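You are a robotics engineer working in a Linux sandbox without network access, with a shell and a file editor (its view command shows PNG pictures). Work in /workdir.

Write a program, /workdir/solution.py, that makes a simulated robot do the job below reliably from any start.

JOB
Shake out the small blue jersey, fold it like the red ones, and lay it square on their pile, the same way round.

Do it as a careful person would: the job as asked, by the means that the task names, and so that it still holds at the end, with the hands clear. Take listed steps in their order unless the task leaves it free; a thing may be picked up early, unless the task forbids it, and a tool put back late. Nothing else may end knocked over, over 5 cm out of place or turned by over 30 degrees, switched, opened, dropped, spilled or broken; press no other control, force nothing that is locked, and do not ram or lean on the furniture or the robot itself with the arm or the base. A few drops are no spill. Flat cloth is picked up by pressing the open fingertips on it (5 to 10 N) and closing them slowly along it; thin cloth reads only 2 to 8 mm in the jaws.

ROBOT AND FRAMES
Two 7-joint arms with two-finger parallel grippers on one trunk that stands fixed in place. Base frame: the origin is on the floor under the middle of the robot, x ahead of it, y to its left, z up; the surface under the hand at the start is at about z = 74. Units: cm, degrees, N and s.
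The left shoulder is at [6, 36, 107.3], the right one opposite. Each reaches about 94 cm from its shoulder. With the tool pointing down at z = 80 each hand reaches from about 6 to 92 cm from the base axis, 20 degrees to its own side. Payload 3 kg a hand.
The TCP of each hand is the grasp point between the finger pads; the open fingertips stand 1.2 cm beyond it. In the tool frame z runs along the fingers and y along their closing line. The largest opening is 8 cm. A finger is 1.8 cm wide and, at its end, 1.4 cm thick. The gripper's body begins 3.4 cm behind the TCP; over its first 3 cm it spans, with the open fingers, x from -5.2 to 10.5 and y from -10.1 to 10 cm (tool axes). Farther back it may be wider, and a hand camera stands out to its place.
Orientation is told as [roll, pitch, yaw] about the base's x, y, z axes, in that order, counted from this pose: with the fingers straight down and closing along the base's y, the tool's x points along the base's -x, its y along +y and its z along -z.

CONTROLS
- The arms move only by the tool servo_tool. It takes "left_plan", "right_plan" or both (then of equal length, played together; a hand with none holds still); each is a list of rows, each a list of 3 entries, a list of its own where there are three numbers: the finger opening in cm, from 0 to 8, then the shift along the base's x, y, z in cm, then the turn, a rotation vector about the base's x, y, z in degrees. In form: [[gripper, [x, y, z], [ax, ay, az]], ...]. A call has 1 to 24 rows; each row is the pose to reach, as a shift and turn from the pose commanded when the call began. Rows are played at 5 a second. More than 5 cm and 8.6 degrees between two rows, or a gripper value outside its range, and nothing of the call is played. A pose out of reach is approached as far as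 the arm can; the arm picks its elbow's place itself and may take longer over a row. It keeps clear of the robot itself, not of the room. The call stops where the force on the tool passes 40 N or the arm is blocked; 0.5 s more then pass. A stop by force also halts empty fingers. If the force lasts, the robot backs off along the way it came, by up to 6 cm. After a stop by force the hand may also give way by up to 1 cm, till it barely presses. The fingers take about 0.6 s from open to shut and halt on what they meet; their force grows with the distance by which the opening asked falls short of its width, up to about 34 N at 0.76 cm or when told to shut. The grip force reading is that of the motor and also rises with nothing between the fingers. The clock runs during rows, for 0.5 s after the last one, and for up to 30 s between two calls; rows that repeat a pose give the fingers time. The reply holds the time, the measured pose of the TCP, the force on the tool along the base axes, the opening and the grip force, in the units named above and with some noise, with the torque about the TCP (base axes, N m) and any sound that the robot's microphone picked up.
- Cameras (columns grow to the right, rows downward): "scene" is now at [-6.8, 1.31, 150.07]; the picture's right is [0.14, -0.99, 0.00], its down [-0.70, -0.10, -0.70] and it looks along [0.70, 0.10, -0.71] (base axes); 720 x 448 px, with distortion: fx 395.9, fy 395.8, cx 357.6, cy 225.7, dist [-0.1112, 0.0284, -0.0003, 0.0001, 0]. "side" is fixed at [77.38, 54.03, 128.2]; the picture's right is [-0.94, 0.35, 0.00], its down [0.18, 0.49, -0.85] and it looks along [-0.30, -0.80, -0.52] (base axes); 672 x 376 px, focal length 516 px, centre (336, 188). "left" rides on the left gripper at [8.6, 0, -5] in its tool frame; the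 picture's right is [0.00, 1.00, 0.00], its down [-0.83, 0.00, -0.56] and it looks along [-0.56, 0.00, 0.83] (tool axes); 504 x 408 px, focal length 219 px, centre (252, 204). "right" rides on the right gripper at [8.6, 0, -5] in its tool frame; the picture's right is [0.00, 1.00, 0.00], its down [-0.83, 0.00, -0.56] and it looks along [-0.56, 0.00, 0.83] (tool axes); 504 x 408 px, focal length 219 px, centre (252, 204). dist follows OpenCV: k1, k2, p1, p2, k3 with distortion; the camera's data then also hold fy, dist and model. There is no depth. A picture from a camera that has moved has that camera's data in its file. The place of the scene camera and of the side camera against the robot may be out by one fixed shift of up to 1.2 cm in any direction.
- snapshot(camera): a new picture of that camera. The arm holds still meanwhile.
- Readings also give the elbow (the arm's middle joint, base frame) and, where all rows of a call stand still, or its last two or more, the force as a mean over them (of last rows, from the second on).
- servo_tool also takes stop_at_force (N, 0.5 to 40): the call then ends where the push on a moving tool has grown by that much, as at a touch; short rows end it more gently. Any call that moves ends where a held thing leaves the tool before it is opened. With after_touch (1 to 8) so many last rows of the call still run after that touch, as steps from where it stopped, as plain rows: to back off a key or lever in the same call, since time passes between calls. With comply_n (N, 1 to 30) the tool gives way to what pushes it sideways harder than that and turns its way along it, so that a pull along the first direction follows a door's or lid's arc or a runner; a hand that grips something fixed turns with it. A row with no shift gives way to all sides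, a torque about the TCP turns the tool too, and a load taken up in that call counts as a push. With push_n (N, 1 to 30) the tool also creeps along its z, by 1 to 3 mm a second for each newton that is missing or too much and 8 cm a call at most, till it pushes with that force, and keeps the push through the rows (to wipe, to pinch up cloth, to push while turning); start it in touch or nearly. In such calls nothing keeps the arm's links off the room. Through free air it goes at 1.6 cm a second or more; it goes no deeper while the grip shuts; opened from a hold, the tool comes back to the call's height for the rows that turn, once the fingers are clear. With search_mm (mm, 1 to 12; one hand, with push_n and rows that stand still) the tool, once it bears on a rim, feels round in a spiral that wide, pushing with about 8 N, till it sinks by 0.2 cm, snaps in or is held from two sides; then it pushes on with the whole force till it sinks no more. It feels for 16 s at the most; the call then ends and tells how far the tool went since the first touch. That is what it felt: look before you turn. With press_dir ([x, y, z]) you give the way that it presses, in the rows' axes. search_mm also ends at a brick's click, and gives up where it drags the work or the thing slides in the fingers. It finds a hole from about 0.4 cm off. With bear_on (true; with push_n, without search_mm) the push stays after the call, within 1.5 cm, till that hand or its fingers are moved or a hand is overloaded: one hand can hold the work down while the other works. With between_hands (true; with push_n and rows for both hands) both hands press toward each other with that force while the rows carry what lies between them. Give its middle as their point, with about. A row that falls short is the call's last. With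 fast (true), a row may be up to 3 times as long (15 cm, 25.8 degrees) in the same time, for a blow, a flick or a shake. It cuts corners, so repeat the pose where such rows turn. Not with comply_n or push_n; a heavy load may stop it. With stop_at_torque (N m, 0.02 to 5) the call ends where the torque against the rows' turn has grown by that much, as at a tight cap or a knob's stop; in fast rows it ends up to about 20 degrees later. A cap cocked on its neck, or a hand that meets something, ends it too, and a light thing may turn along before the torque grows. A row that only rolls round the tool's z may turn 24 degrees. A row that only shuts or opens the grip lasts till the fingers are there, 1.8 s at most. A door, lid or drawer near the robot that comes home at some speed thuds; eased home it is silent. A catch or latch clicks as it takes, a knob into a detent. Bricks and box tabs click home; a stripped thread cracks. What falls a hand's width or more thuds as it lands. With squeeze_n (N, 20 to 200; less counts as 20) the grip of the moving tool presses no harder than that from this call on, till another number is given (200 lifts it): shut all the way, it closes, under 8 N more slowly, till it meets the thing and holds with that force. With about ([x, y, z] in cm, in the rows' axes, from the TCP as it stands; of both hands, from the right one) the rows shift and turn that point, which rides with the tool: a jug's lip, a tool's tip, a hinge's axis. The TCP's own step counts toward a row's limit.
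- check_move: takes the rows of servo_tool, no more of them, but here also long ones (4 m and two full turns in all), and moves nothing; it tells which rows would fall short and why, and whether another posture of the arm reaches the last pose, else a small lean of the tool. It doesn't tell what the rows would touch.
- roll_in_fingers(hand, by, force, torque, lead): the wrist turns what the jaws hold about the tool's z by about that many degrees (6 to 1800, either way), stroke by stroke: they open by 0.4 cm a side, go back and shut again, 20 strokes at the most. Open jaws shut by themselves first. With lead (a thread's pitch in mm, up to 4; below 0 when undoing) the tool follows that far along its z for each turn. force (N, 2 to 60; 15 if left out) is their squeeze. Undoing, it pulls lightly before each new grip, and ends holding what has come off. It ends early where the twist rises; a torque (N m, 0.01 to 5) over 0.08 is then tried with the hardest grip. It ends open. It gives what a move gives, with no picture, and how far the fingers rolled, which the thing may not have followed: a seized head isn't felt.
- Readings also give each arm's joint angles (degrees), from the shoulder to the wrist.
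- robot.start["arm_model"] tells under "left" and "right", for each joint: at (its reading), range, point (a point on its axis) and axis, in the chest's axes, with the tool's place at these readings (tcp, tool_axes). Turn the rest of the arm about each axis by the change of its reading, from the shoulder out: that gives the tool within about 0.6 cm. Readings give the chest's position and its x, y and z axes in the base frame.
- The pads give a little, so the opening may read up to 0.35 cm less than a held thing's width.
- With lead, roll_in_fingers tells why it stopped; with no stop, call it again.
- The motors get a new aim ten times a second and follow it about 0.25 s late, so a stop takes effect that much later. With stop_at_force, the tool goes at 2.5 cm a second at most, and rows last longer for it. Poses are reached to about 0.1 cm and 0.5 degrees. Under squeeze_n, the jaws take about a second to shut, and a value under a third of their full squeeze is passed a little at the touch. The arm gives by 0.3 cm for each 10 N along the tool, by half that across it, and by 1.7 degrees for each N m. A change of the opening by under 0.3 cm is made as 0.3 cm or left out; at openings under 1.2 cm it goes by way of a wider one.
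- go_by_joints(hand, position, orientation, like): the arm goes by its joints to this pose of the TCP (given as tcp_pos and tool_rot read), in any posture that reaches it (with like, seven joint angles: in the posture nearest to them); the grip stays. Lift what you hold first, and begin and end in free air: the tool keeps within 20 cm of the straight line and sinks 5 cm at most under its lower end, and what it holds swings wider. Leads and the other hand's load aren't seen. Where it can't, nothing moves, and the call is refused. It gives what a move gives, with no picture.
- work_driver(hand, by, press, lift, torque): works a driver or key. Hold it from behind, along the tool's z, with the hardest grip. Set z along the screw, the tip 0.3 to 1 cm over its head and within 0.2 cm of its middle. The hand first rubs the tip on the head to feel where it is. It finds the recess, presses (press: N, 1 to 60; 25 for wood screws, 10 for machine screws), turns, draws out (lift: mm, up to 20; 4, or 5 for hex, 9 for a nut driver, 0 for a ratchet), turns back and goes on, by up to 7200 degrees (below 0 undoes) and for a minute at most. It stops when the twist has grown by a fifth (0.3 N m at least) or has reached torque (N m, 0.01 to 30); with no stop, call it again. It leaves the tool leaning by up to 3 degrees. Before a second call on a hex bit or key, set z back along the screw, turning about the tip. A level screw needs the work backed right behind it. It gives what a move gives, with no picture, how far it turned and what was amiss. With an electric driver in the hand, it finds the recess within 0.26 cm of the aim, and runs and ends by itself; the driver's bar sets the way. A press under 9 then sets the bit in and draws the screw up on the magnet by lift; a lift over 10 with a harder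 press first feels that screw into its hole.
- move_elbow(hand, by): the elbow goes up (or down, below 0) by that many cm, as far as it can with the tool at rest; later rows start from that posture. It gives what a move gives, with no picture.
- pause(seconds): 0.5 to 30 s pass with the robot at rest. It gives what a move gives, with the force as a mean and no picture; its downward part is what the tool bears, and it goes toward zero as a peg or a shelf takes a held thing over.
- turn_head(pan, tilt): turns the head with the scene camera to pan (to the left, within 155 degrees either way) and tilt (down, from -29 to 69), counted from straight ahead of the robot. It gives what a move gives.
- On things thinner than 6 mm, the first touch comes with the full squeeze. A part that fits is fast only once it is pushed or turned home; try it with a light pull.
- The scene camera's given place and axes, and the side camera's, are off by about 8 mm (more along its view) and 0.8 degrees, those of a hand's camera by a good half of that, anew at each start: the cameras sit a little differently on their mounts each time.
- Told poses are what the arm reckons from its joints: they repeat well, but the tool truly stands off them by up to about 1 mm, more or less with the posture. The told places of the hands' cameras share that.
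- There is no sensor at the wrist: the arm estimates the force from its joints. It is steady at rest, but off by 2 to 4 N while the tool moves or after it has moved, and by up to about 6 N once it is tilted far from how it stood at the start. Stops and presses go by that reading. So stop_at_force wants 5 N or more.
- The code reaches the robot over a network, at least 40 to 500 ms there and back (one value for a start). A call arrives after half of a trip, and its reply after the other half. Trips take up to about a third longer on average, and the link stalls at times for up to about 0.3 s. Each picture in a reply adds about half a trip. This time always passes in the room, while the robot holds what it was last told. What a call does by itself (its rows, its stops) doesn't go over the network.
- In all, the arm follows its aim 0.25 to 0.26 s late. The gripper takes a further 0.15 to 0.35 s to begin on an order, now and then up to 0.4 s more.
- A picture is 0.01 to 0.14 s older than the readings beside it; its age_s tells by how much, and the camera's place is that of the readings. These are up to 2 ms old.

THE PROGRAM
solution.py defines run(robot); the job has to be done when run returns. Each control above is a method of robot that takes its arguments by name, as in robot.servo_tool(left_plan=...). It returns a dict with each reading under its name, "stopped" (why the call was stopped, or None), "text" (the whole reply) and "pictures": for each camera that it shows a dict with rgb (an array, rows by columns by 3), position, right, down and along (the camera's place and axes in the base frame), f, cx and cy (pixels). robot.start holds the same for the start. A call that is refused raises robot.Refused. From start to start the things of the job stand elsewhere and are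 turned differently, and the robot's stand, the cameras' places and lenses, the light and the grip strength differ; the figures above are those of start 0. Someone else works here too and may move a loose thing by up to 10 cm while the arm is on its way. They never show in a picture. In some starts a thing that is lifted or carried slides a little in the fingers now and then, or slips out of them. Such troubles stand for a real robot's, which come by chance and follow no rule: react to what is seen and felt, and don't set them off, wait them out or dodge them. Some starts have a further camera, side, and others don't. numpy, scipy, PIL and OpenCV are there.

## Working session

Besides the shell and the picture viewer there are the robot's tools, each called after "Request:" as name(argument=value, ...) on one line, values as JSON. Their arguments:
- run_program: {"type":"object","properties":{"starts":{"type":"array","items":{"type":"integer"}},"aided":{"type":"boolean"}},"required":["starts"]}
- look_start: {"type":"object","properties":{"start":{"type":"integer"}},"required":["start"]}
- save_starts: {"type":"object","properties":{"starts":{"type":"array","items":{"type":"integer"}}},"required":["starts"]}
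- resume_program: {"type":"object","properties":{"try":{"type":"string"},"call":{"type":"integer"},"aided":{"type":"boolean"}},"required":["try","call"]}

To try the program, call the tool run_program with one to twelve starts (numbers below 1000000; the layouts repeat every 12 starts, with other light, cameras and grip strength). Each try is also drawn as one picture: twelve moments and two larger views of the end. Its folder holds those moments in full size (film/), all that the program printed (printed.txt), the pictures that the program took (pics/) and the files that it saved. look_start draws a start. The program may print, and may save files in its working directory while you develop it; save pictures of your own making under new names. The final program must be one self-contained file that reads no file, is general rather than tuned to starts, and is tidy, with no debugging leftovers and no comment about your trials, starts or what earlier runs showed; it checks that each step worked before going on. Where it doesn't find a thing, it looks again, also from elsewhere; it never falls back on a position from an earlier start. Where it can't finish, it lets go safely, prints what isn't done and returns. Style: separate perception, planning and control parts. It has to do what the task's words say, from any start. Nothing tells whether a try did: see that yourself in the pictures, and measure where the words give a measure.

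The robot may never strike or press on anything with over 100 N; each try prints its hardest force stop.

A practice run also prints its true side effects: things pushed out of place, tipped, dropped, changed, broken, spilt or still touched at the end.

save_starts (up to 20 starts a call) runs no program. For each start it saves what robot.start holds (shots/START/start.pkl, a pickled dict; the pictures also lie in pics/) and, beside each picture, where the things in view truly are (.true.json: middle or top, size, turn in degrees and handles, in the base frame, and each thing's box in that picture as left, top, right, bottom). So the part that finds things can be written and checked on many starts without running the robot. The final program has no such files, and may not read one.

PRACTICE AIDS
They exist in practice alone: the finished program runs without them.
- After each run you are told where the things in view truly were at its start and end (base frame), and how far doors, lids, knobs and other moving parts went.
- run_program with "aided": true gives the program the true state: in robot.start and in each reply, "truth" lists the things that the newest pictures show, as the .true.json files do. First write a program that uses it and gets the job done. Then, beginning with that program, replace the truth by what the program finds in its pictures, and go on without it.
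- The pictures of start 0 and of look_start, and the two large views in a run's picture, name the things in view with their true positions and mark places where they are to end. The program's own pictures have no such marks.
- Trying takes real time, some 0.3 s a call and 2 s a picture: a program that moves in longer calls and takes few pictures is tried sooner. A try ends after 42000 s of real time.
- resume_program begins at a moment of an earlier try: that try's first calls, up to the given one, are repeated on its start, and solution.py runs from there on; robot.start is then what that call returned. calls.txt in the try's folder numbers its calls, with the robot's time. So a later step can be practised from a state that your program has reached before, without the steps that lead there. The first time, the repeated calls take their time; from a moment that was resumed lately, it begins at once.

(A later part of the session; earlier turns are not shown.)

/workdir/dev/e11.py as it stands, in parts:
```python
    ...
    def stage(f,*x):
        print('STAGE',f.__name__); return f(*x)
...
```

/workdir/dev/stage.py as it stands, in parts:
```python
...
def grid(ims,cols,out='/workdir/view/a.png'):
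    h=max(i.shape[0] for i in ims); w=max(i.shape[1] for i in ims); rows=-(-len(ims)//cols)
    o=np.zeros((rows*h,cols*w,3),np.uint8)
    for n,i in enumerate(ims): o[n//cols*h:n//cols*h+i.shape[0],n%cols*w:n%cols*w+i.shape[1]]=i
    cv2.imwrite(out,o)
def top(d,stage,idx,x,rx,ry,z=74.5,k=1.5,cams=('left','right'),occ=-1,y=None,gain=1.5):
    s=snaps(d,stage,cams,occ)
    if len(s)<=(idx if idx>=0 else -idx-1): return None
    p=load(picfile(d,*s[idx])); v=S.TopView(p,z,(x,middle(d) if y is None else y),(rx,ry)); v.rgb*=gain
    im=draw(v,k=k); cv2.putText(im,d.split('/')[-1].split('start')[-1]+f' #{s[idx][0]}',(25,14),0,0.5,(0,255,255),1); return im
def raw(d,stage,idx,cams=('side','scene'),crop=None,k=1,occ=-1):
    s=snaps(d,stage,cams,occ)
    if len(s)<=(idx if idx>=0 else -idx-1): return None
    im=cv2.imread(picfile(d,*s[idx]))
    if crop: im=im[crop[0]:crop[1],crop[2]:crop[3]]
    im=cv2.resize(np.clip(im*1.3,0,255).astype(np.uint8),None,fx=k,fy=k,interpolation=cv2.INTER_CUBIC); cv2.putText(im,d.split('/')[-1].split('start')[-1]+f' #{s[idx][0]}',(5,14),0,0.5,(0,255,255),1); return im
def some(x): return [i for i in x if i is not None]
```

View /workdir/view/a.png

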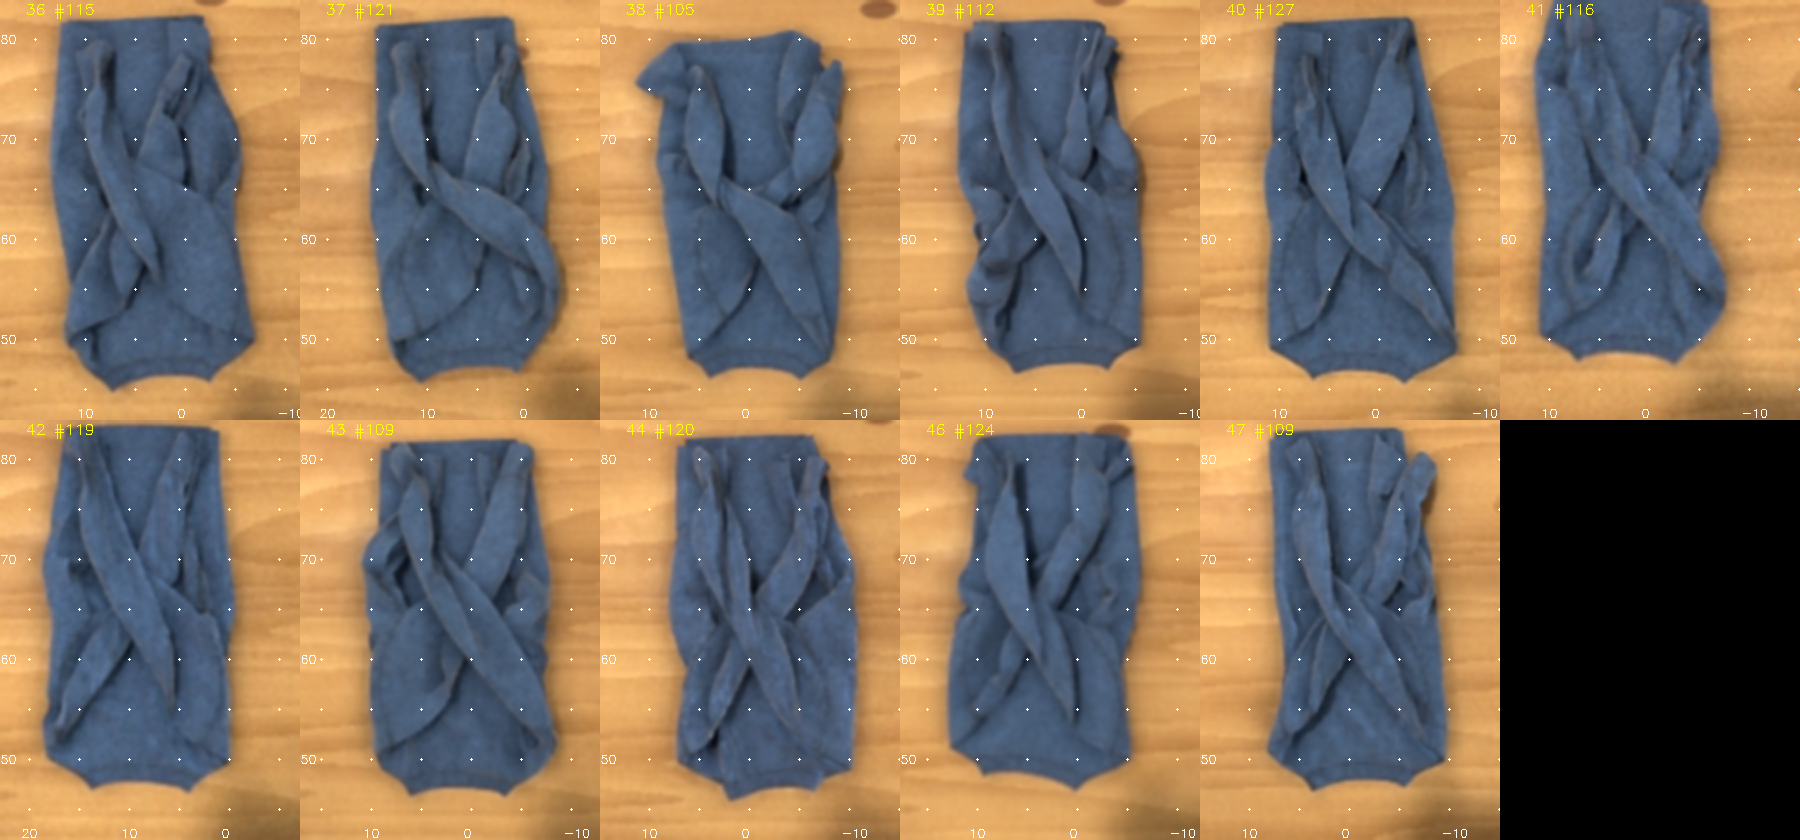

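View /workdir/view/b.png

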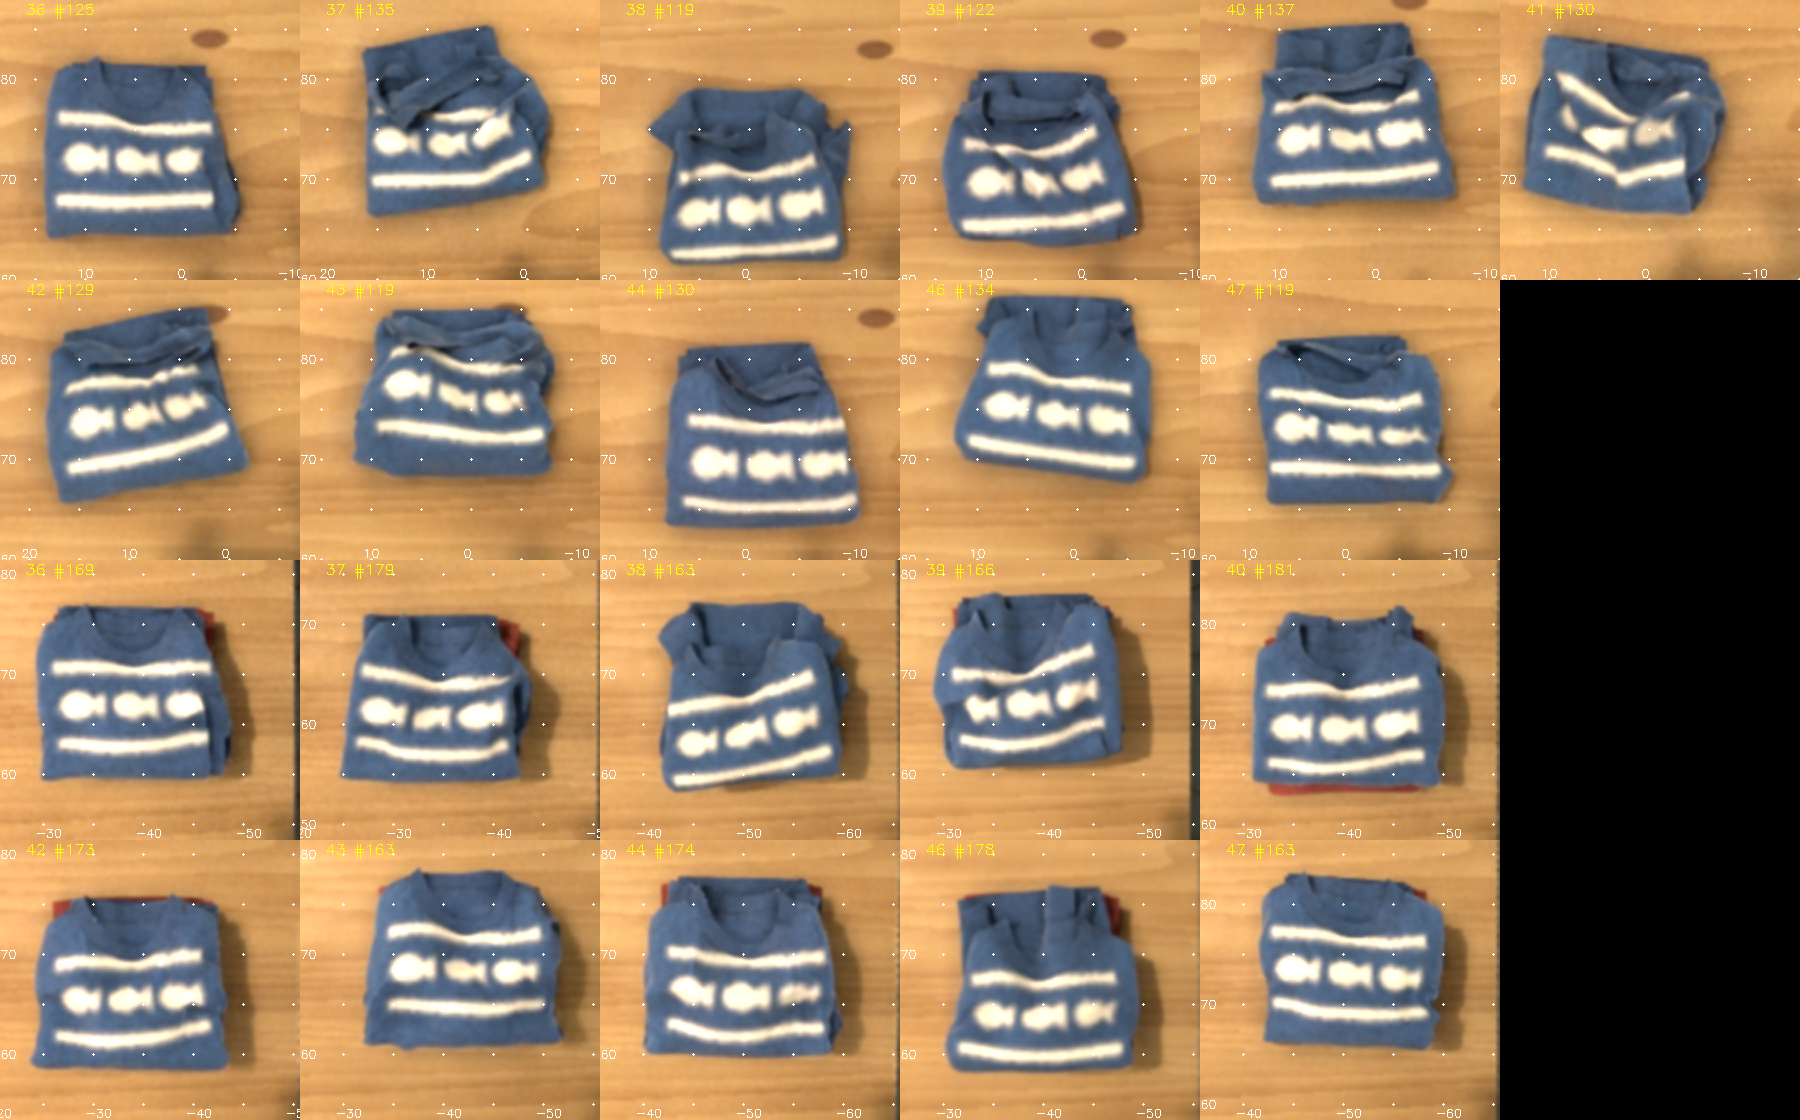

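```bash
cd /workdir; sed 's/J\[[^]]*\] E\[[^]]*\]//g; s/ r=[0-9]*//' keep/021/45/log.txt | awk '/STAGE take_cuffs/,0' | grep -v "^       .*red" | cut -c1-260 | head -130
```

```text
STAGE take_cuffs False 
  #12 t=14.8 n=6 L [ 52.   43.8 106. ] [  0.   0. -90.] F[-0.1  0.8 -0.7] w8.0 g0.0  R [ 52.  -22.2 106. ] [-0. -0. 90.] F[-0.2 -0.1  0.9] w8.0 g0.1  
  #13 snap scene
       blue jersey {'centre': [66.6, 2.4, 76.2], 'corners': [[75.1, 10.7, 74.2], [62.9, 11.2, 74.6], [61.3, -5.1, 76.6], [70.4, -8.8, 74.4]], 'top_z': 80.3, 'own_corners': [[60.9, 4.8, 74.2], [63.0, 9.9, 74.2], [70.0, 3.9, 75.4], [72.5, -2.2, 75.7]], 'lies_ope
  #14 t=17.2 n=6 L [ 52.   43.8 106. ] [  0.   0. -90.] F[-1.  -1.9 -1. ] w8.0 g0.1  R [59.   3.7 92.4] [  0.  20. 180.] F[1.1 1.8 0.8] w8.0 g0.1  
  #15 snap right
       blue jersey {'centre': [66.6, 2.4, 76.2], 'corners': [[75.1, 10.7, 74.2], [62.9, 11.2, 74.6], [61.3, -5.1, 76.6], [70.4, -8.8, 74.4]], 'top_z': 80.3, 'own_corners': [[60.9, 4.8, 74.2], [63.0, 9.9, 74.2], [70.0, 3.9, 75.4], [72.5, -2.2, 75.7]], 'lies_ope
  #16 t=18.6 n=2 L [ 52.   43.8 106. ] [  0.  -0. -90.] F[-0.6 -0.6 -1. ] w8.0 g0.1  
  #17 t=21.7 n=12 R [62.8  9.  85.5] [ -0.  -0. -37.] F[-1.   0.6 -0.5] w3.49 g0.0  
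  #18 t=22.8 n=2 R [62.8  9.  78.3] [  0.   0. -37.] F[-0.3  2.4  2.1] w3.49 g0.1  
  #19 t=24.8 n=6 R [62.9  9.  75.9] [  0.   0. -37.] F[-0.9  0.3  3.1] w3.51 g0.0  stopped in row 6 (right hand): the force on the tool changed by as much as was asked; the commanded pose now lies on the row's line, as far along as t
  #20 t=30.6 n=2 R [62.9  9.  75.8] [  1.  -0. -37.] F[0.7 0.9 3.7] w0.72 g11.6  
  -> take_an_end right
  #21 t=36.2 n=24 R [ 51.9  11.7 135.8] [-16. -18.  92.] F[ 1.1  1.8 -0.7] w0.63 g8.5  
  #22 t=38.5 n=8 R [ 52.  -20.1 127.9] [ 0.  0. 90.] F[0.7 1.  0.2] w0.61 g8.3  
  #23 t=40.3 n=6 L [ 47.5   7.7 100.3] [ -0.  20. 180.] F[-1.3 -0.4 -1.7] w8.0 g0.0  
  #24 snap left
       blue jersey {'centre': [52.8, -18.5, 98.7], 'corners': [[59.7, -22.5, 78.8], [54.6, -8.0, 74.9], [48.0, -14.3, 100.6], [45.3, -23.4, 85.6]], 'top_z': 128.1, 'own_corners': [[57.1, -10.2, 74.5], [53.5, -21.4, 124.3], [49.3, -15.5, 111.5], [58.4, -18.4, 8
  #25 t=42.6 n=6 L [ 52.   51.8 106. ] [ -0.  -0. -90.] F[-1.3 -2.  -1. ] w8.0 g0.1  
  #26 t=47.4 n=20 R [ 52.1 -20.3 114. ] [ 0. -0. 90.] F[0.9 1.  1.1] w0.61 g8.8  
  #27 t=49.4 n=6 L [ 47.6   7.8 100.3] [   0.   20. -180.] F[-0.4  1.2 -2.1] w8.0 g0.0  
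  #28 snap left
       blue jersey {'centre': [53.0, -14.4, 87.7], 'corners': [[61.8, -8.6, 74.5], [54.2, -2.6, 75.6], [45.2, -12.7, 74.7], [53.4, -22.0, 110.5]], 'top_z': 114.3, 'own_corners': [[48.3, -8.6, 74.5], [53.5, -21.4, 110.5], [48.6, -16.4, 97.8], [61.1, -8.0, 74.1]
  -> trail [End(tip=array([53.6, -4.2]), inward=array([ 0.2, -1. ])), False]
  #29 t=51.8 n=7 L [54.1 -6.7 84. ] [  0.   0. -79.] F[-0.4  0.1 -3.2] w3.52 g0.1  
  #30 t=52.8 n=2 L [54.  -6.6 76.9] [  0.   0. -79.] F[-1.5  0.1 -0.5] w3.52 g0.0  
  #31 t=54.2 n=4 L [54.  -6.7 76.1] [  0.   0. -79.] F[-0.8 -1.6  0.7] w3.52 g0.1  stopped in row 4 (left hand): the force on the tool changed by as much as was asked; the commanded pose now lies on the row's line, as far along as th
  #32 t=56.8 n=2 L [54.1 -6.7 76.1] [  0.   0. -79.] F[-1.1 -2.5  4.5] w0.89 g38.8  
  #33 t=59.1 n=6 R [ 51.9 -20.3  92. ] [ 0.  0. 90.] F[0.2 1.  1.7] w4.02 g0.0  
  #34 t=60.3 n=3 R [ 52.  -28.3 106. ] [-0. -0. 90.] F[-0.2  1.9  1.3] w4.02 g0.0  
  #35 t=65.8 n=24 L [ 52.   43.8 128.7] [ -0.  -0. -90.] F[ 0.2 -1.  -2.6] w0.85 g38.1  
  #36 t=66.6 n=1 L [ 52.   47.8 128. ] [ -0.  -0. -90.] F[-0.1 -2.  -2.3] w0.85 g38.5  
  #37 t=68.8 n=7 R [ 47.6  19.9 100.4] [  0.  20. 180.] F[0.  1.4 1.1] w8.0 g0.0  
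  #38 snap right
       blue jersey {'centre': [51.7, 44.7, 108.8], 'corners': [[56.9, 40.4, 102.2], [56.2, 49.3, 111.3], [45.5, 47.3, 115.9], [46.0, 37.6, 74.5]], 'top_z': 128.7, 'own_corners': [[53.5, 49.1, 116.1], [46.4, 37.6, 74.5], [57.5, 45.3, 93.8], [56.8, 48.3, 124.1]]
  #39 t=70.9 n=6 R [ 52.  -22.2 106. ] [-0. -0. 90.] F[-0.2  1.3 -0.4] w8.0 g0.1  
  #40 t=75.5 n=20 L [ 52.   47.8 114.1] [  0.   0. -90.] F[-0.1 -0.6 -2.1] w0.85 g38.0  
  #41 t=77.5 n=6 R [ 47.6  19.8 100.4] [  0.  20. 180.] F[-0.1  2.   0.4] w8.0 g0.0  
  #42 snap right
       blue jersey {'centre': [51.5, 42.4, 95.9], 'corners': [[56.9, 48.1, 110.0], [46.4, 47.6, 102.8], [45.1, 25.4, 74.8], [50.8, 22.5, 74.2]], 'top_z': 114.7, 'own_corners': [[53.7, 48.9, 102.0], [49.9, 25.8, 74.2], [55.1, 44.9, 79.6], [56.9, 48.1, 110.0]], 
  -> trail [End(tip=array([49. , 22.2]), inward=array([-0.2,  1. ])), False]
  #43 t=79.6 n=6 R [48.6 24.7 83.9] [ -0.   0. 101.] F[1.1 0.5 0. ] w3.52 g0.0  
  #44 t=80.8 n=2 R [48.5 24.6 76.8] [ -0.   0. 101.] F[ 0.4 -0.5  0.5] w3.52 g0.0  
  #45 t=82.3 n=3 R [48.5 24.7 75.6] [ -0.   0. 101.] F[-0.2  1.3  2.6] w3.52 g0.1  stopped in row 3 (right hand): the force on the tool changed by as much as was asked; the commanded pose now lies on the row's line, as far along as t
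  #46 t=88.1 n=2 R [48.6 24.7 75.6] [  0.  -0. 101.] F[-0.1  0.5  4.1] w0.7 g6.7  
  #47 t=90.4 n=6 L [51.9 47.9 92. ] [  1.   0. -90.] F[ 0.  -1.1  0.6] w3.96 g0.1  
  #48 t=91.6 n=3 L [ 52.   51.6 106. ] [ -0.   0. -90.] F[-2.1 -1.3 -2.4] w3.96 g0.1  
  #49 t=97.0 n=24 R [ 51.9 -16.3 128.7] [-2. -2. 90.] F[0.  2.1 1. ] w0.68 g5.3  
  #50 t=97.9 n=1 R [ 52.1 -20.2 128. ] [-0. -0. 90.] F[1.4 1.5 0.5] w0.68 g5.7  
  #51 t=99.7 n=6 L [ 47.6   7.7 100.3] [  0.  20. 180.] F[-0.9 -0.6 -0.4] w7.96 g0.1  
  #52 snap left
       blue jersey {'centre': [51.8, -14.1, 93.3], 'corners': [[57.4, -23.1, 93.2], [51.1, 10.6, 74.7], [46.8, 9.0, 74.3], [51.8, -24.1, 85.9]], 'top_z': 128.2, 'own_corners': [[47.2, 9.1, 74.3], [52.5, -19.6, 125.5], [56.6, -23.0, 105.8], [50.7, -17.2, 75.7]]
  -> trail [End(tip=array([49.5,  9.7]), inward=array([ 0.2, -1. ])), True]
  #53 t=102.1 n=7 L [50.3  7.3 84.1] [ -0.  -0. -77.] F[-1.3 -1.9 -0.8] w3.55 g0.1  
  #54 t=103.1 n=2 L [50.1  7.3 76.7] [  0.  -0. -77.] F[-2.3 -0.2 -0.9] w3.55 g0.1  
  #55 t=104.7 n=3 L [50.1  7.3 75.5] [  0.  -0. -77.] F[ 0.3 -0.3  0.2] w3.55 g0.0  stopped in row 3 (left hand): the force on the tool changed by as much as was asked; the commanded pose now lies on the row's line, as far along as th
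  #56 t=106.9 n=2 L [50.1  7.2 75.4] [  0.  -0. -77.] F[-3.  -1.5  3.9] w0.36 g39.3  
STAGE shake_out 
  #57 t=110.3 n=13 L [ 57.9  40.8 119.8] [ -0.   0. -90.] F[-1.1 -0.6 -2.9] w0.36 g39.1  R [ 58.  -25.3 120. ] [-0.  0. 90.] F[-0.7  1.3  0.6] w0.68 g5.2  
  #58 t=113.5 n=12 L [ 58.   40.8 120. ] [ -0.   0. -90.] F[-0.7 -1.2 -1.6] w0.36 g39.0  R [ 58.  -25.1 120. ] [ 0.  0. 90.] F[0.1 1.  0.8] w0.68 g5.4  
  #59 t=117.3 n=16 L [38.  40.8 77.5] [ -0.   0. -90.] F[-0.6 -2.2 -0.9] w0.36 g38.3  R [ 38.  -25.3  77.5] [ 0. -0. 90.] F[0.4 1.8 0.1] w0.68 g5.3  
  #60 t=119.7 n=3 L [38.  40.7 84.5] [ -0.   0. -90.] F[ 0.1  0.8 -3.5] w3.96 g0.0  R [ 38.  -25.2  84.5] [ 0. -0. 90.] F[ 0.   0.1 -0.7] w3.98 g0.0  
STAGE lay_flat 
  #61 t=121.7 n=6 L [ 52.   43.7 106. ] [  0.  -0. -90.] F[-2.3 -1.8 -1.6] w3.96 g0.0  R [ 47.6   7.8 110.4] [  -0.   20. -180.] F[ 0.9 -0.1  2.2] w7.96 g0.1  
  #62 snap right
       blue jersey {'centre': [48.4, 8.2, 74.8], 'corners': [[38.9, -28.3, 74.3], [52.0, 30.2, 74.1], [35.9, 42.0, 74.5], [37.1, -27.8, 75.3]], 'top_z': 77.3, 'own_corners': [[36.6, 42.1, 74.2], [39.9, -24.7, 74.2], [55.1, -9.4, 74.1], [57.1, 23.2, 74.2]], 'li
Setback: the hem does not lie straight.
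STAGE clear_up 
  #63 t=123.5 n=2 L [ 52.   43.8 106. ] [  0.   0. -90.] F[-1.  -0.9 -1.5] w3.96 g0.1  R [ 47.7   7.7 110.3] [ -0.  20. 180.] F[ 0.6 -0.1  2.2] w3.98 g0.1  
  #64 t=125.3 n=6 L [ 52.1  43.8 106. ] [  0.   0. -90.] F[ 0.7  0.6 -1.2] w3.96 g0.0  R [ 52.  -22.2 106. ] [ 0.  0. 90.] F[1.9 0.6 0.8] w3.98 g0.0  
STAGE take_cuffs False 
  #65 t=126.4 n=2 L [ 52.   43.9 106.1] [  0.   0. -90.] F[-0.4 -0.4 -1. ] w3.96 g0.1  R [ 52.  -22.2 106. ] [ 0.  0. 90.] F[1.4 1.1 0.6] w3.98 g0.0  
  #66 snap scene
       blue jersey {'centre': [48.4, 8.2, 74.8], 'corners': [[38.9, -28.3, 74.3], [52.0, 30.2, 74.1], [35.9, 42.0, 74.5], [37.1, -27.8, 75.3]], 'top_z': 77.3, 'own_corners': [[36.6, 42.1, 74.2], [39.9, -24.7, 74.2], [55.1, -9.4, 74.1], [57.1, 23.2, 74.2]], 'li
  #67 t=129.4 n=6 L [ 52.   43.7 106. ] [  0.  -0. -90.] F[-0.1  0.8 -1.4] w3.96 g0.1  R [40.7  7.  92.4] [   0.   20. -180.] F[1.  1.6 1.2] w7.96 g0.1  
  #68 snap right
       blue jersey {'centre': [48.4, 8.2, 74.8], 'corners': [[38.9, -28.3, 74.3], [52.0, 30.2, 74.1], [35.9, 42.0, 74.5], [37.1, -27.8, 75.3]], 'top_z': 77.3, 'own_corners': [[36.6, 42.1, 74.2], [39.9, -24.7, 74.2], [55.1, -9.4, 74.1], [57.1, 23.2, 74.2]], 'li
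  #69 t=131.7 n=3 L [ 52.   43.8 106. ] [  0.   0. -90.] F[-1.6 -1.9 -1.2] w3.96 g0.0  R [ 43.4   6.8 104.3] [   0.   20. -180.] F[ 0.9  0.6 -0.1] w7.96 g0.1  
  #70 snap right
       blue jersey {'centre': [48.4, 8.2, 74.8], 'corners': [[38.9, -28.3, 74.3], [52.0, 30.2, 74.1], [35.9, 42.0, 74.5], [37.1, -27.8, 75.3]], 'top_z': 77.3, 'own_corners': [[36.6, 42.1, 74.2], [39.9, -24.7, 74.2], [55.1, -9.4, 74.1], [57.1, 23.2, 74.2]], 'li
Traceback (most recent call last):
  File "solution.py", line 1295, in run
    try: _run(robot)
         ~~~~^^^^^^^
  File "solution.py", line 1201, in run
    flaws = job.do()
  File "solution.py", line 859, in do
    self.take_cuffs(face_up)
    ~~~~~~~~~~~~~~~^^^^^^^^^
  File "solution.py", line 1247, in g
   f(s,*a,**k)
  File "solution.py", line 994, in take_cuffs
    hand = self.take_an_end(face_up)
  File "solution.py", line 1293, in take_an_end
    return keep['take_an_end'](s,face_up)
           ~~~~~~~~~~~~~~~~~~~^^^^^^^^^^^
  File "solution.py", line 1247, in g
   f(s,*a,**k)
  File "solution.py", line 964, in take_an_end
    sleeve = find_slender_end(view, mask, SIDE["left"] if face_up else 0)
  File "solution.py", line 257, in find_slender_end
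    return find_end(points, away) if away.max() > 7 else None
           ~~~~~~~~^^^^^^^^^^^^^^
  File "solution.py", line 240, in find_end
    rim = np.percentile(depth, 2)
IndexError: index -1 is out of bounds for axis 0 with size 0
```

```bash
cd /workdir; sed 's/ r=[0-9]*//; s/L \[[^R]*R \[/R [/' keep/021/41/log.txt | awk '/STAGE fetch_pile/,0' | grep -v "^       .*blue" | cut -c1-230 | head -90
```

```text
STAGE fetch_pile Box(centre=array([75.1,  2.5]), size=array([16.1, 18.6]), yaw=-9.162345886230469) 
  #131 t=217.3 n=7 R [ 66.5 -50.1 100.2] [ -0.  20. 180.] F[-0.3  0.  -0.1] w8.0 g0.1 J[ -14.   10.    1.  124.   10.   28. -201.] E[ 19. -39. 137.] 
  #132 snap right
        red jersey {'centre': [72.5, -50.6, 77.8], 'yaw': -89.0, 'tilt': 0, 'foot_top_z': [76.6, 79.1]}
        red jersey {'centre': [72.0, -51.0, 75.3], 'yaw': -91.0, 'tilt': 0, 'foot_top_z': [73.9, 76.7]}
  -> see_pile ['<view>', '<(400, 500)>']
  pile Box(centre=array([ 72.8, -50.1]), size=array([18. , 17.8]), yaw=0.7742081880569458)
  #133 t=221.6 n=16 R [ 72.9 -56.8  89.8] [  0.   0. -89.] F[-1.5  0.5  0.2] w8.0 g0.2 J[ 14.  46. -40.  88.  33.  58.  54.] E[ 34. -34. 125.] 
  #134 t=227.8 n=24 R [ 72.8 -61.7  80.3] [  0.   0. -89.] F[-1.  -0.5  0.6] w8.0 g0.0 J[  6.  57. -36.  82.  38.  53.  48.] E[ 36. -37. 119.] 
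  #135 t=229.9 n=7 R [ 73.  -61.8  76.8] [  0.   0. -90.] F[-0.4  0.5  1.9] w8.0 g0.1 J[  5.  61. -34.  80.  39.  51.  49.] E[ 37. -38. 117.] 
  #136 t=234.8 n=21 R [ 72.5 -28.9  76.8] [  0.  -0. -89.] F[-2.5 -0.9  0.5] w8.0 g0.1 J[ 35.  53. -33.  95.  39.  44.  73.] E[ 33. -23. 121.] 
  #137 t=236.3 n=4 R [ 72.5 -31.4  89.8] [  0.   0. -89.] F[-0.4  0.7 -2.2] w8.0 g0.1 J[ 38.  40. -40.  98.  31.  53.  75.] E[ 29. -25. 128.] 
  #138 t=240.1 n=15 R [ 66.  -19.4 100.4] [  0.  20. 180.] F[-0.3 -1.3 -1.4] w8.0 g0.1 J[  18.   10.   -2.  123.  -11.   28. -155.] E[ 19. -32. 137.] 
  #139 snap right
        red jersey {'centre': [70.7, -18.9, 77.8], 'yaw': -84.0, 'tilt': 0, 'foot_top_z': [76.6, 79.1]}
        red jersey {'centre': [69.9, -18.6, 75.3], 'yaw': -87.0, 'tilt': 0, 'foot_top_z': [73.9, 76.7]}
  -> see_pile ['<view>', '<(400, 500)>']
  pile Box(centre=array([ 71. , -18.3]), size=array([18.1, 17.9]), yaw=5.792787075042725)
  #140 t=242.0 n=4 R [ 78.5 -18.3  89.7] [  -0.   -0. -179.] F[-1.8 -1.2 -1.8] w8.0 g0.1 J[  14.   47.   -0.   74.    1.   59. -168.] E[ 34. -29. 123.] 
  #141 t=247.5 n=24 R [ 83.5 -18.2  80.3] [  -0.    2. -179.] F[-1.5  0.5  0. ] w8.0 g0.1 J[  13.   67.    0.   52.   -0.   59. -168.] E[ 38. -29. 112.] 
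  #142 t=249.7 n=7 R [ 83.5 -18.1  76.8] [  -1.    3. -179.] F[ 0.5 -0.3  0.2] w8.0 g0.0 J[  13.   71.    1.   51.   -1.   55. -168.] E[ 38. -29. 110.] 
  #143 t=253.6 n=16 R [ 58.2 -18.5  76.8] [  -0.    0. -179.] F[-0.1  1.3 -1.8] w8.0 g0.0 J[  19.   32.   -0.  125.    1.   23. -163.] E[ 28. -28. 130.] 
  #144 t=255.8 n=4 R [ 60.8 -18.4  89.8] [  -0.    0. -179.] F[-0.7 -0.1 -0.6] w8.0 g0.1 J[  19.   18.   -1.  122.    1.   40. -164.] E[ 23. -30. 135.] 
  #145 t=257.4 n=3 R [ 48.6 -18.7 100.3] [  0.  20. 180.] F[-1.5 -0.1 -1.1] w8.0 g0.0 J[  22.  -16.    0.  153.  -18.   26. -143.] E[  5. -36. 140.] 
  #146 snap right
        red jersey {'centre': [48.2, -19.0, 77.8], 'yaw': -89.0, 'tilt': 0, 'foot_top_z': [76.6, 79.1]}
        red jersey {'centre': [48.2, -19.4, 75.3], 'yaw': -90.0, 'tilt': 0, 'foot_top_z': [73.9, 76.7]}
  -> see_pile ['<view>', '<(400, 500)>']
  pile Box(centre=array([ 48.5, -18.5]), size=array([18.2, 17.6]), yaw=0.0)
  #147 t=260.1 n=8 R [ 48.6 -25.   89.9] [ 0.  0. 76.] F[-0.6 -0.7  0.2] w8.0 g0.0 J[ 11.  -0.   3. 149.   0.  32. -61.] E[ 14. -34. 139.] 
  #148 t=266.4 n=24 R [ 48.6 -30.1  80.8] [-0.  0. 76.] F[-2.  -0.4  0.5] w8.0 g0.1 J[  7.  14.   0. 150.  -1.  16. -67.] E[ 21. -34. 136.] 
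  #149 t=268.8 n=8 R [ 48.6 -30.2  77.4] [ 0. -0. 76.] F[-1.3  1.4  0.4] w8.0 g0.0 J[  7.  20.   1. 149.  -0.  11. -68.] E[ 24. -34. 134.] stopped in row 8 (right hand): the force on the tool changed by as much as was asked; the c
  #150 t=270.5 n=5 R [ 48.5 -22.   93.8] [ 0. -0. 76.] F[0.  0.4 1.7] w8.0 g0.0 J[ 13.  -5.   5. 146.   1.  38. -58.] E[ 11. -34. 140.] 
  #151 t=272.6 n=7 R [ 48.5 -18.5 100.4] [   0.   20. -180.] F[-2.5 -1.1 -1.7] w8.0 g0.0 J[  22.  -16.    0.  153.  -18.   25. -142.] E[  5. -36. 140.] 
  #152 snap right
        red jersey {'centre': [48.4, -18.1, 77.8], 'yaw': -90.0, 'tilt': 0, 'foot_top_z': [76.6, 79.1]}
        red jersey {'centre': [48.3, -19.4, 75.3], 'yaw': -90.0, 'tilt': 0, 'foot_top_z': [73.9, 76.7]}
  -> see_pile ['<view>', '<(400, 500)>']
  pile Box(centre=array([ 48.6, -17.9]), size=array([18.2, 18.2]), yaw=-0.7440643310546875)
  #153 t=275.3 n=8 R [ 48.8 -24.9  89.7] [ 0.  0. 76.] F[-1.8  0.1  0. ] w8.0 g0.0 J[ 11.   0.   3. 148.   0.  32. -61.] E[ 14. -34. 139.] 
  #154 t=280.9 n=24 R [ 48.9 -29.9  80.3] [ 0.  0. 76.] F[-0.1  0.  -0.2] w8.0 g0.1 J[  8.  15.   0. 149.  -0.  16. -68.] E[ 22. -34. 136.] 
  #155 t=283.2 n=7 R [ 48.8 -30.   77.5] [ 0. -0. 76.] F[-1.5  0.6  0.1] w8.0 g0.1 J[  7.  20.   1. 148.  -1.  12. -68.] E[ 24. -34. 134.] stopped in row 7 (right hand): the force on the tool changed by as much as was asked; the c
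  #156 t=284.9 n=5 R [ 48.6 -21.9  93.8] [-0. -0. 76.] F[-1.9  0.  -1.2] w8.0 g0.0 J[ 13.  -5.   5. 146.   0.  38. -58.] E[ 11. -34. 139.] 
  #157 t=287.0 n=7 R [ 48.2 -17.9 100.3] [   0.   20. -180.] F[ 0.4 -0.9 -1.2] w8.0 g0.1 J[  23.  -16.    1.  153.  -19.   25. -141.] E[  5. -36. 140.] 
  #158 snap right
        red jersey {'centre': [48.4, -17.9, 77.8], 'yaw': -91.0, 'tilt': 0, 'foot_top_z': [76.6, 79.1]}
        red jersey {'centre': [48.3, -19.3, 75.3], 'yaw': -91.0, 'tilt': 0, 'foot_top_z': [73.9, 76.7]}
  -> see_pile ['<view>', '<(400, 500)>']
  pile Box(centre=array([ 48.6, -17.8]), size=array([18.2, 18.1]), yaw=-0.7957229614257812)
  #159 t=289.7 n=8 R [ 48.7 -24.8  89.7] [ 0. -0. 76.] F[0.2 0.3 0.1] w8.0 g0.1 J[ 12.   0.   3. 148.   0.  32. -61.] E[ 14. -34. 139.] 
  #160 t=295.2 n=24 R [ 48.8 -29.9  80.3] [ 0. -0. 76.] F[-1.8 -0.5  0.9] w8.0 g0.2 J[  8.  15.   0. 149.   0.  16. -68.] E[ 22. -34. 136.] 
  #161 t=297.4 n=7 R [ 48.8 -29.7  77.7] [ 0.  0. 76.] F[-1.9  2.4  2.3] w8.0 g0.0 J[  8.  20.  -0. 148.  -1.  12. -67.] E[ 24. -33. 134.] stopped in row 7 (right hand): the force on the tool changed by as much as was asked; the c
  #162 t=299.1 n=4 R [ 48.7 -21.9  93.8] [-0. -0. 76.] F[-0.8 -1.4  0.9] w8.0 g0.1 J[ 15.  -4.   4. 146.   0.  38. -58.] E[ 11. -34. 139.] 
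  #163 t=301.2 n=7 R [ 48.2 -17.8 100.3] [  0.  20. 180.] F[-0.9  0.5  0. ] w8.0 g0.1 J[  24.  -16.   -0.  153.  -19.   26. -140.] E[  5. -36. 140.] 
  #164 snap right
        red jersey {'centre': [48.4, -17.9, 77.8], 'yaw': -91.0, 'tilt': 0, 'foot_top_z': [76.6, 79.1]}
        red jersey {'centre': [48.3, -19.3, 75.3], 'yaw': -91.0, 'tilt': 0, 'foot_top_z': [73.9, 76.7]}
  -> see_pile ['<view>', '<(400, 500)>']
  pile Box(centre=array([ 48.6, -17.8]), size=array([18.2, 18.2]), yaw=-0.8184432983398438)
Setback: the pile does not go where it is pushed.
STAGE clear_up 
  #165 t=303.2 n=2 R [ 48.2 -17.8 100.3] [  0.  20. 180.] F[-0.8  0.7 -0.1] w4.0 g0.1 J[  24.  -16.   -0.  153.  -19.   26. -140.] E[  5. -36. 140.] 
  #166 t=305.1 n=6 R [ 52. -30. 106.] [-0. -0. 90.] F[-2.   0.4 -0.3] w4.0 g0.0 J[ 11. -14.  -4. 136.  -1.  58. -82.] E[  7. -36. 140.] 
STAGE put_aside 
  #167 t=306.2 n=2 R [ 52. -30. 106.] [-0.  0. 90.] F[-2.5  0.7 -0.2] w4.0 g0.0 J[ 11. -14.  -3. 136.  -1.  58. -82.] E[  7. -36. 140.] 
  #168 snap scene
        red jersey {'centre': [48.4, -17.9, 77.8], 'yaw': -91.0, 'tilt': 0, 'foot_top_z': [76.6, 79.1]}
        red jersey {'centre': [48.3, -19.3, 75.3], 'yaw': -91.0, 'tilt': 0, 'foot_top_z': [73.9, 76.7]}
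  #169 t=308.7 n=6 R [ 67.7   2.5 106.4] [  0.  20. 180.] F[-2.1 -1.  -0.3] w8.0 g0.0 J[  26.   24.   10.   92.  -20.   50. -134.] E[ 24. -26. 133.] 
  #170 snap right
        red jersey {'centre': [48.4, -17.9, 77.8], 'yaw': -91.0, 'tilt': 0, 'foot_top_z': [76.6, 79.1]}
        red jersey {'centre': [48.3, -19.3, 75.3], 'yaw': -91.0, 'tilt': 0, 'foot_top_z': [73.9, 76.7]}
  #171 t=310.9 n=6 R [ 52. -30. 106.] [-0. -0. 90.] F[-0.9 -0.9  0.2] w8.0 g0.0 J[  9. -14.  -2. 136.  -0.  58. -82.] E[  7. -36. 140.] 
  #172 t=313.2 n=6 L [81.1  7.5 92.1] [   0.   10. -148.] F[-0.8  0.1  0.7] w3.52 g0.1 J[   4.   61.   36.   54.  -43.   69. -110.] E[ 37.  29. 117.] 
  #173 t=314.3 n=2 L [81.1  7.4 84.8] [   0.   10. -148.] F[-0.7  0.8  1.2] w3.52 g0.1 J[   5.   67.   34.   55.  -44.   63. -109.] E[ 37.  29. 114.] 
  #174 t=318.9 n=19 L [81.   7.3 76.2] [   0.   10. -148.] F[0.4 1.6 2. ] w3.52 g0.7 J[   8.   76.   30.   49.  -45.   58. -109.] E[ 37.  28. 108.] stopped in row 19 (left hand): the force on the tool changed by as much as was ask
  #175 t=324.8 n=2 L [81.   7.4 76.2] [   0.   10. -148.] F[-0.8 -0.2  5.5] w0.87 g9.5 J[   8.   76.   30.   48.  -44.   58. -109.] E[ 37.  28. 108.] 
  #176 t=330.3 n=24 L [ 61.9  26.  108.9] [ 18.  -2. -90.] F[-0.6  0.8 -1.1] w0.42 g40.4 J[-31.  -7.  40. 128.   5.  39. -83.] E[ 11.  33. 139.] 
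  #177 t=332.4 n=6 L [62.  25.9 84. ] [ -0.   0. -90.] F[-1.2  0.7 -0.1] w0.4 g40.0 J[-23.  29.  33. 122. -27.  36. -61.] E[ 28.  40. 132.] 
  #178 snap side
        red jersey {'centre': [48.4, -17.9, 77.8], 'yaw': -91.0, 'tilt': 0, 'foot_top_z': [76.6, 79.1]}
        red jersey {'centre': [48.3, -19.3, 75.3], 'yaw': -91.0, 'tilt': 0, 'foot_top_z': [73.9, 76.7]}
  #179 t=334.8 n=5 L [62.  26.  99.1] [ -0.   0. -90.] F[-0.2  0.6 -0.7] w4.0 g0.0 J[-30.  12.  42. 120. -10.  52. -73.] E[ 20.  37. 137.] 
  #180 t=336.7 n=6 R [ 48.2 -17.8 100.3] [  -0.   20. -180.] F[-1.2 -0.5 -1.6] w8.0 g0.1 J[  23.  -16.    1.  153.  -18.   26. -141.] E[  5. -36. 140.] 
  #181 snap right
        red jersey {'centre': [48.4, -17.9, 77.8], 'yaw': -91.0, 'tilt': 0, 'foot_top_z': [76.6, 79.1]}
        red jersey {'centre': [48.3, -19.3, 75.3], 'yaw': -91.0, 'tilt': 0, 'foot_top_z': [73.9, 76.7]}
  -> see_pile ['<view>', '<(400, 500)>']
  pile Box(centre=array([ 48.6, -17.8]), size=array([18.2, 18.2]), yaw=-0.8303146362304688)
STAGE return_pile {'laden': False}
```

```bash
cd /workdir; cat > /tmp/a.py <<'E'
exec(open('/workdir/dev/stage.py').read())
ims=[]
for k in [45,36,37,38,39,40,41,42,43,44,46,47]:
    d=f'/workdir/keep/021/{k}'
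    ims.append(top(d,'lay_flat',0,52,20,42,z=74.4,k=1.05,gain=1.15))
grid(some(ims),4)
E
python3 /tmp/a.py
```

```text
(no output)
```

View /workdir/view/a.png

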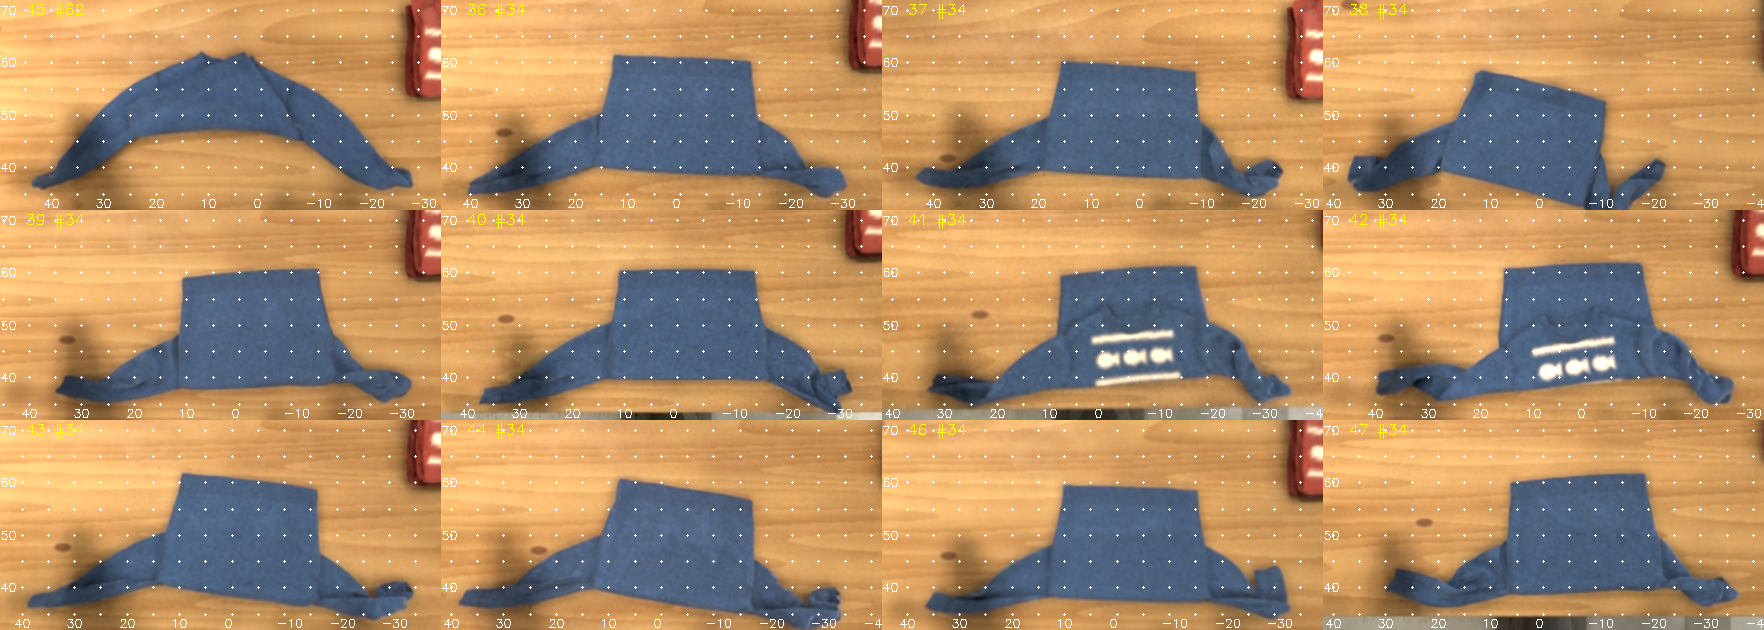

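View /workdir/keep/021/45/film.png

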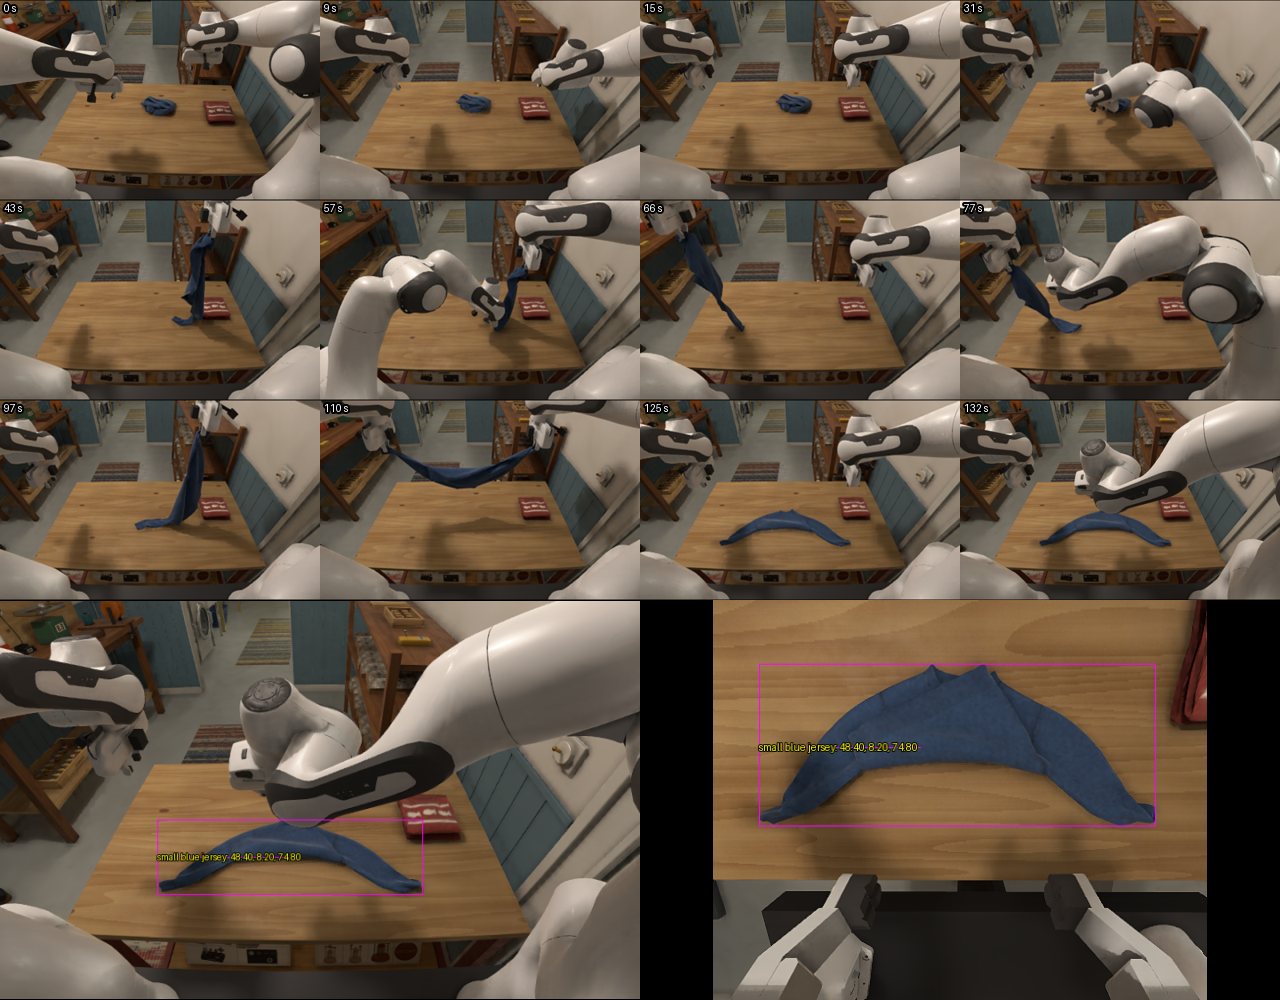

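```bash
cd /workdir; cat > /tmp/a.py <<'E'
exec(open('/workdir/dev/stage.py').read())
ks=[36,37,38,39,40,41,42,43,44,46,47]
ims=[]
for occ,st in((0,'see_flat'),(0,'see_back'),(1,'see_back')):
  for k in ks:
    d=f'/workdir/keep/021/{k}'
    ims.append(top(d,st,0,63,23,17,z=74.6,k=1.0,gain=1.15,occ=occ))
grid(some(ims),11)
ims=[raw(f'/workdir/keep/021/{k}','fold_in_half',0,crop=(110,330,130,470),k=1.3) for k in ks]
grid(some(ims),4,'/workdir/view/b.png')
E
python3 /tmp/a.py
```

```text
(no output)
```

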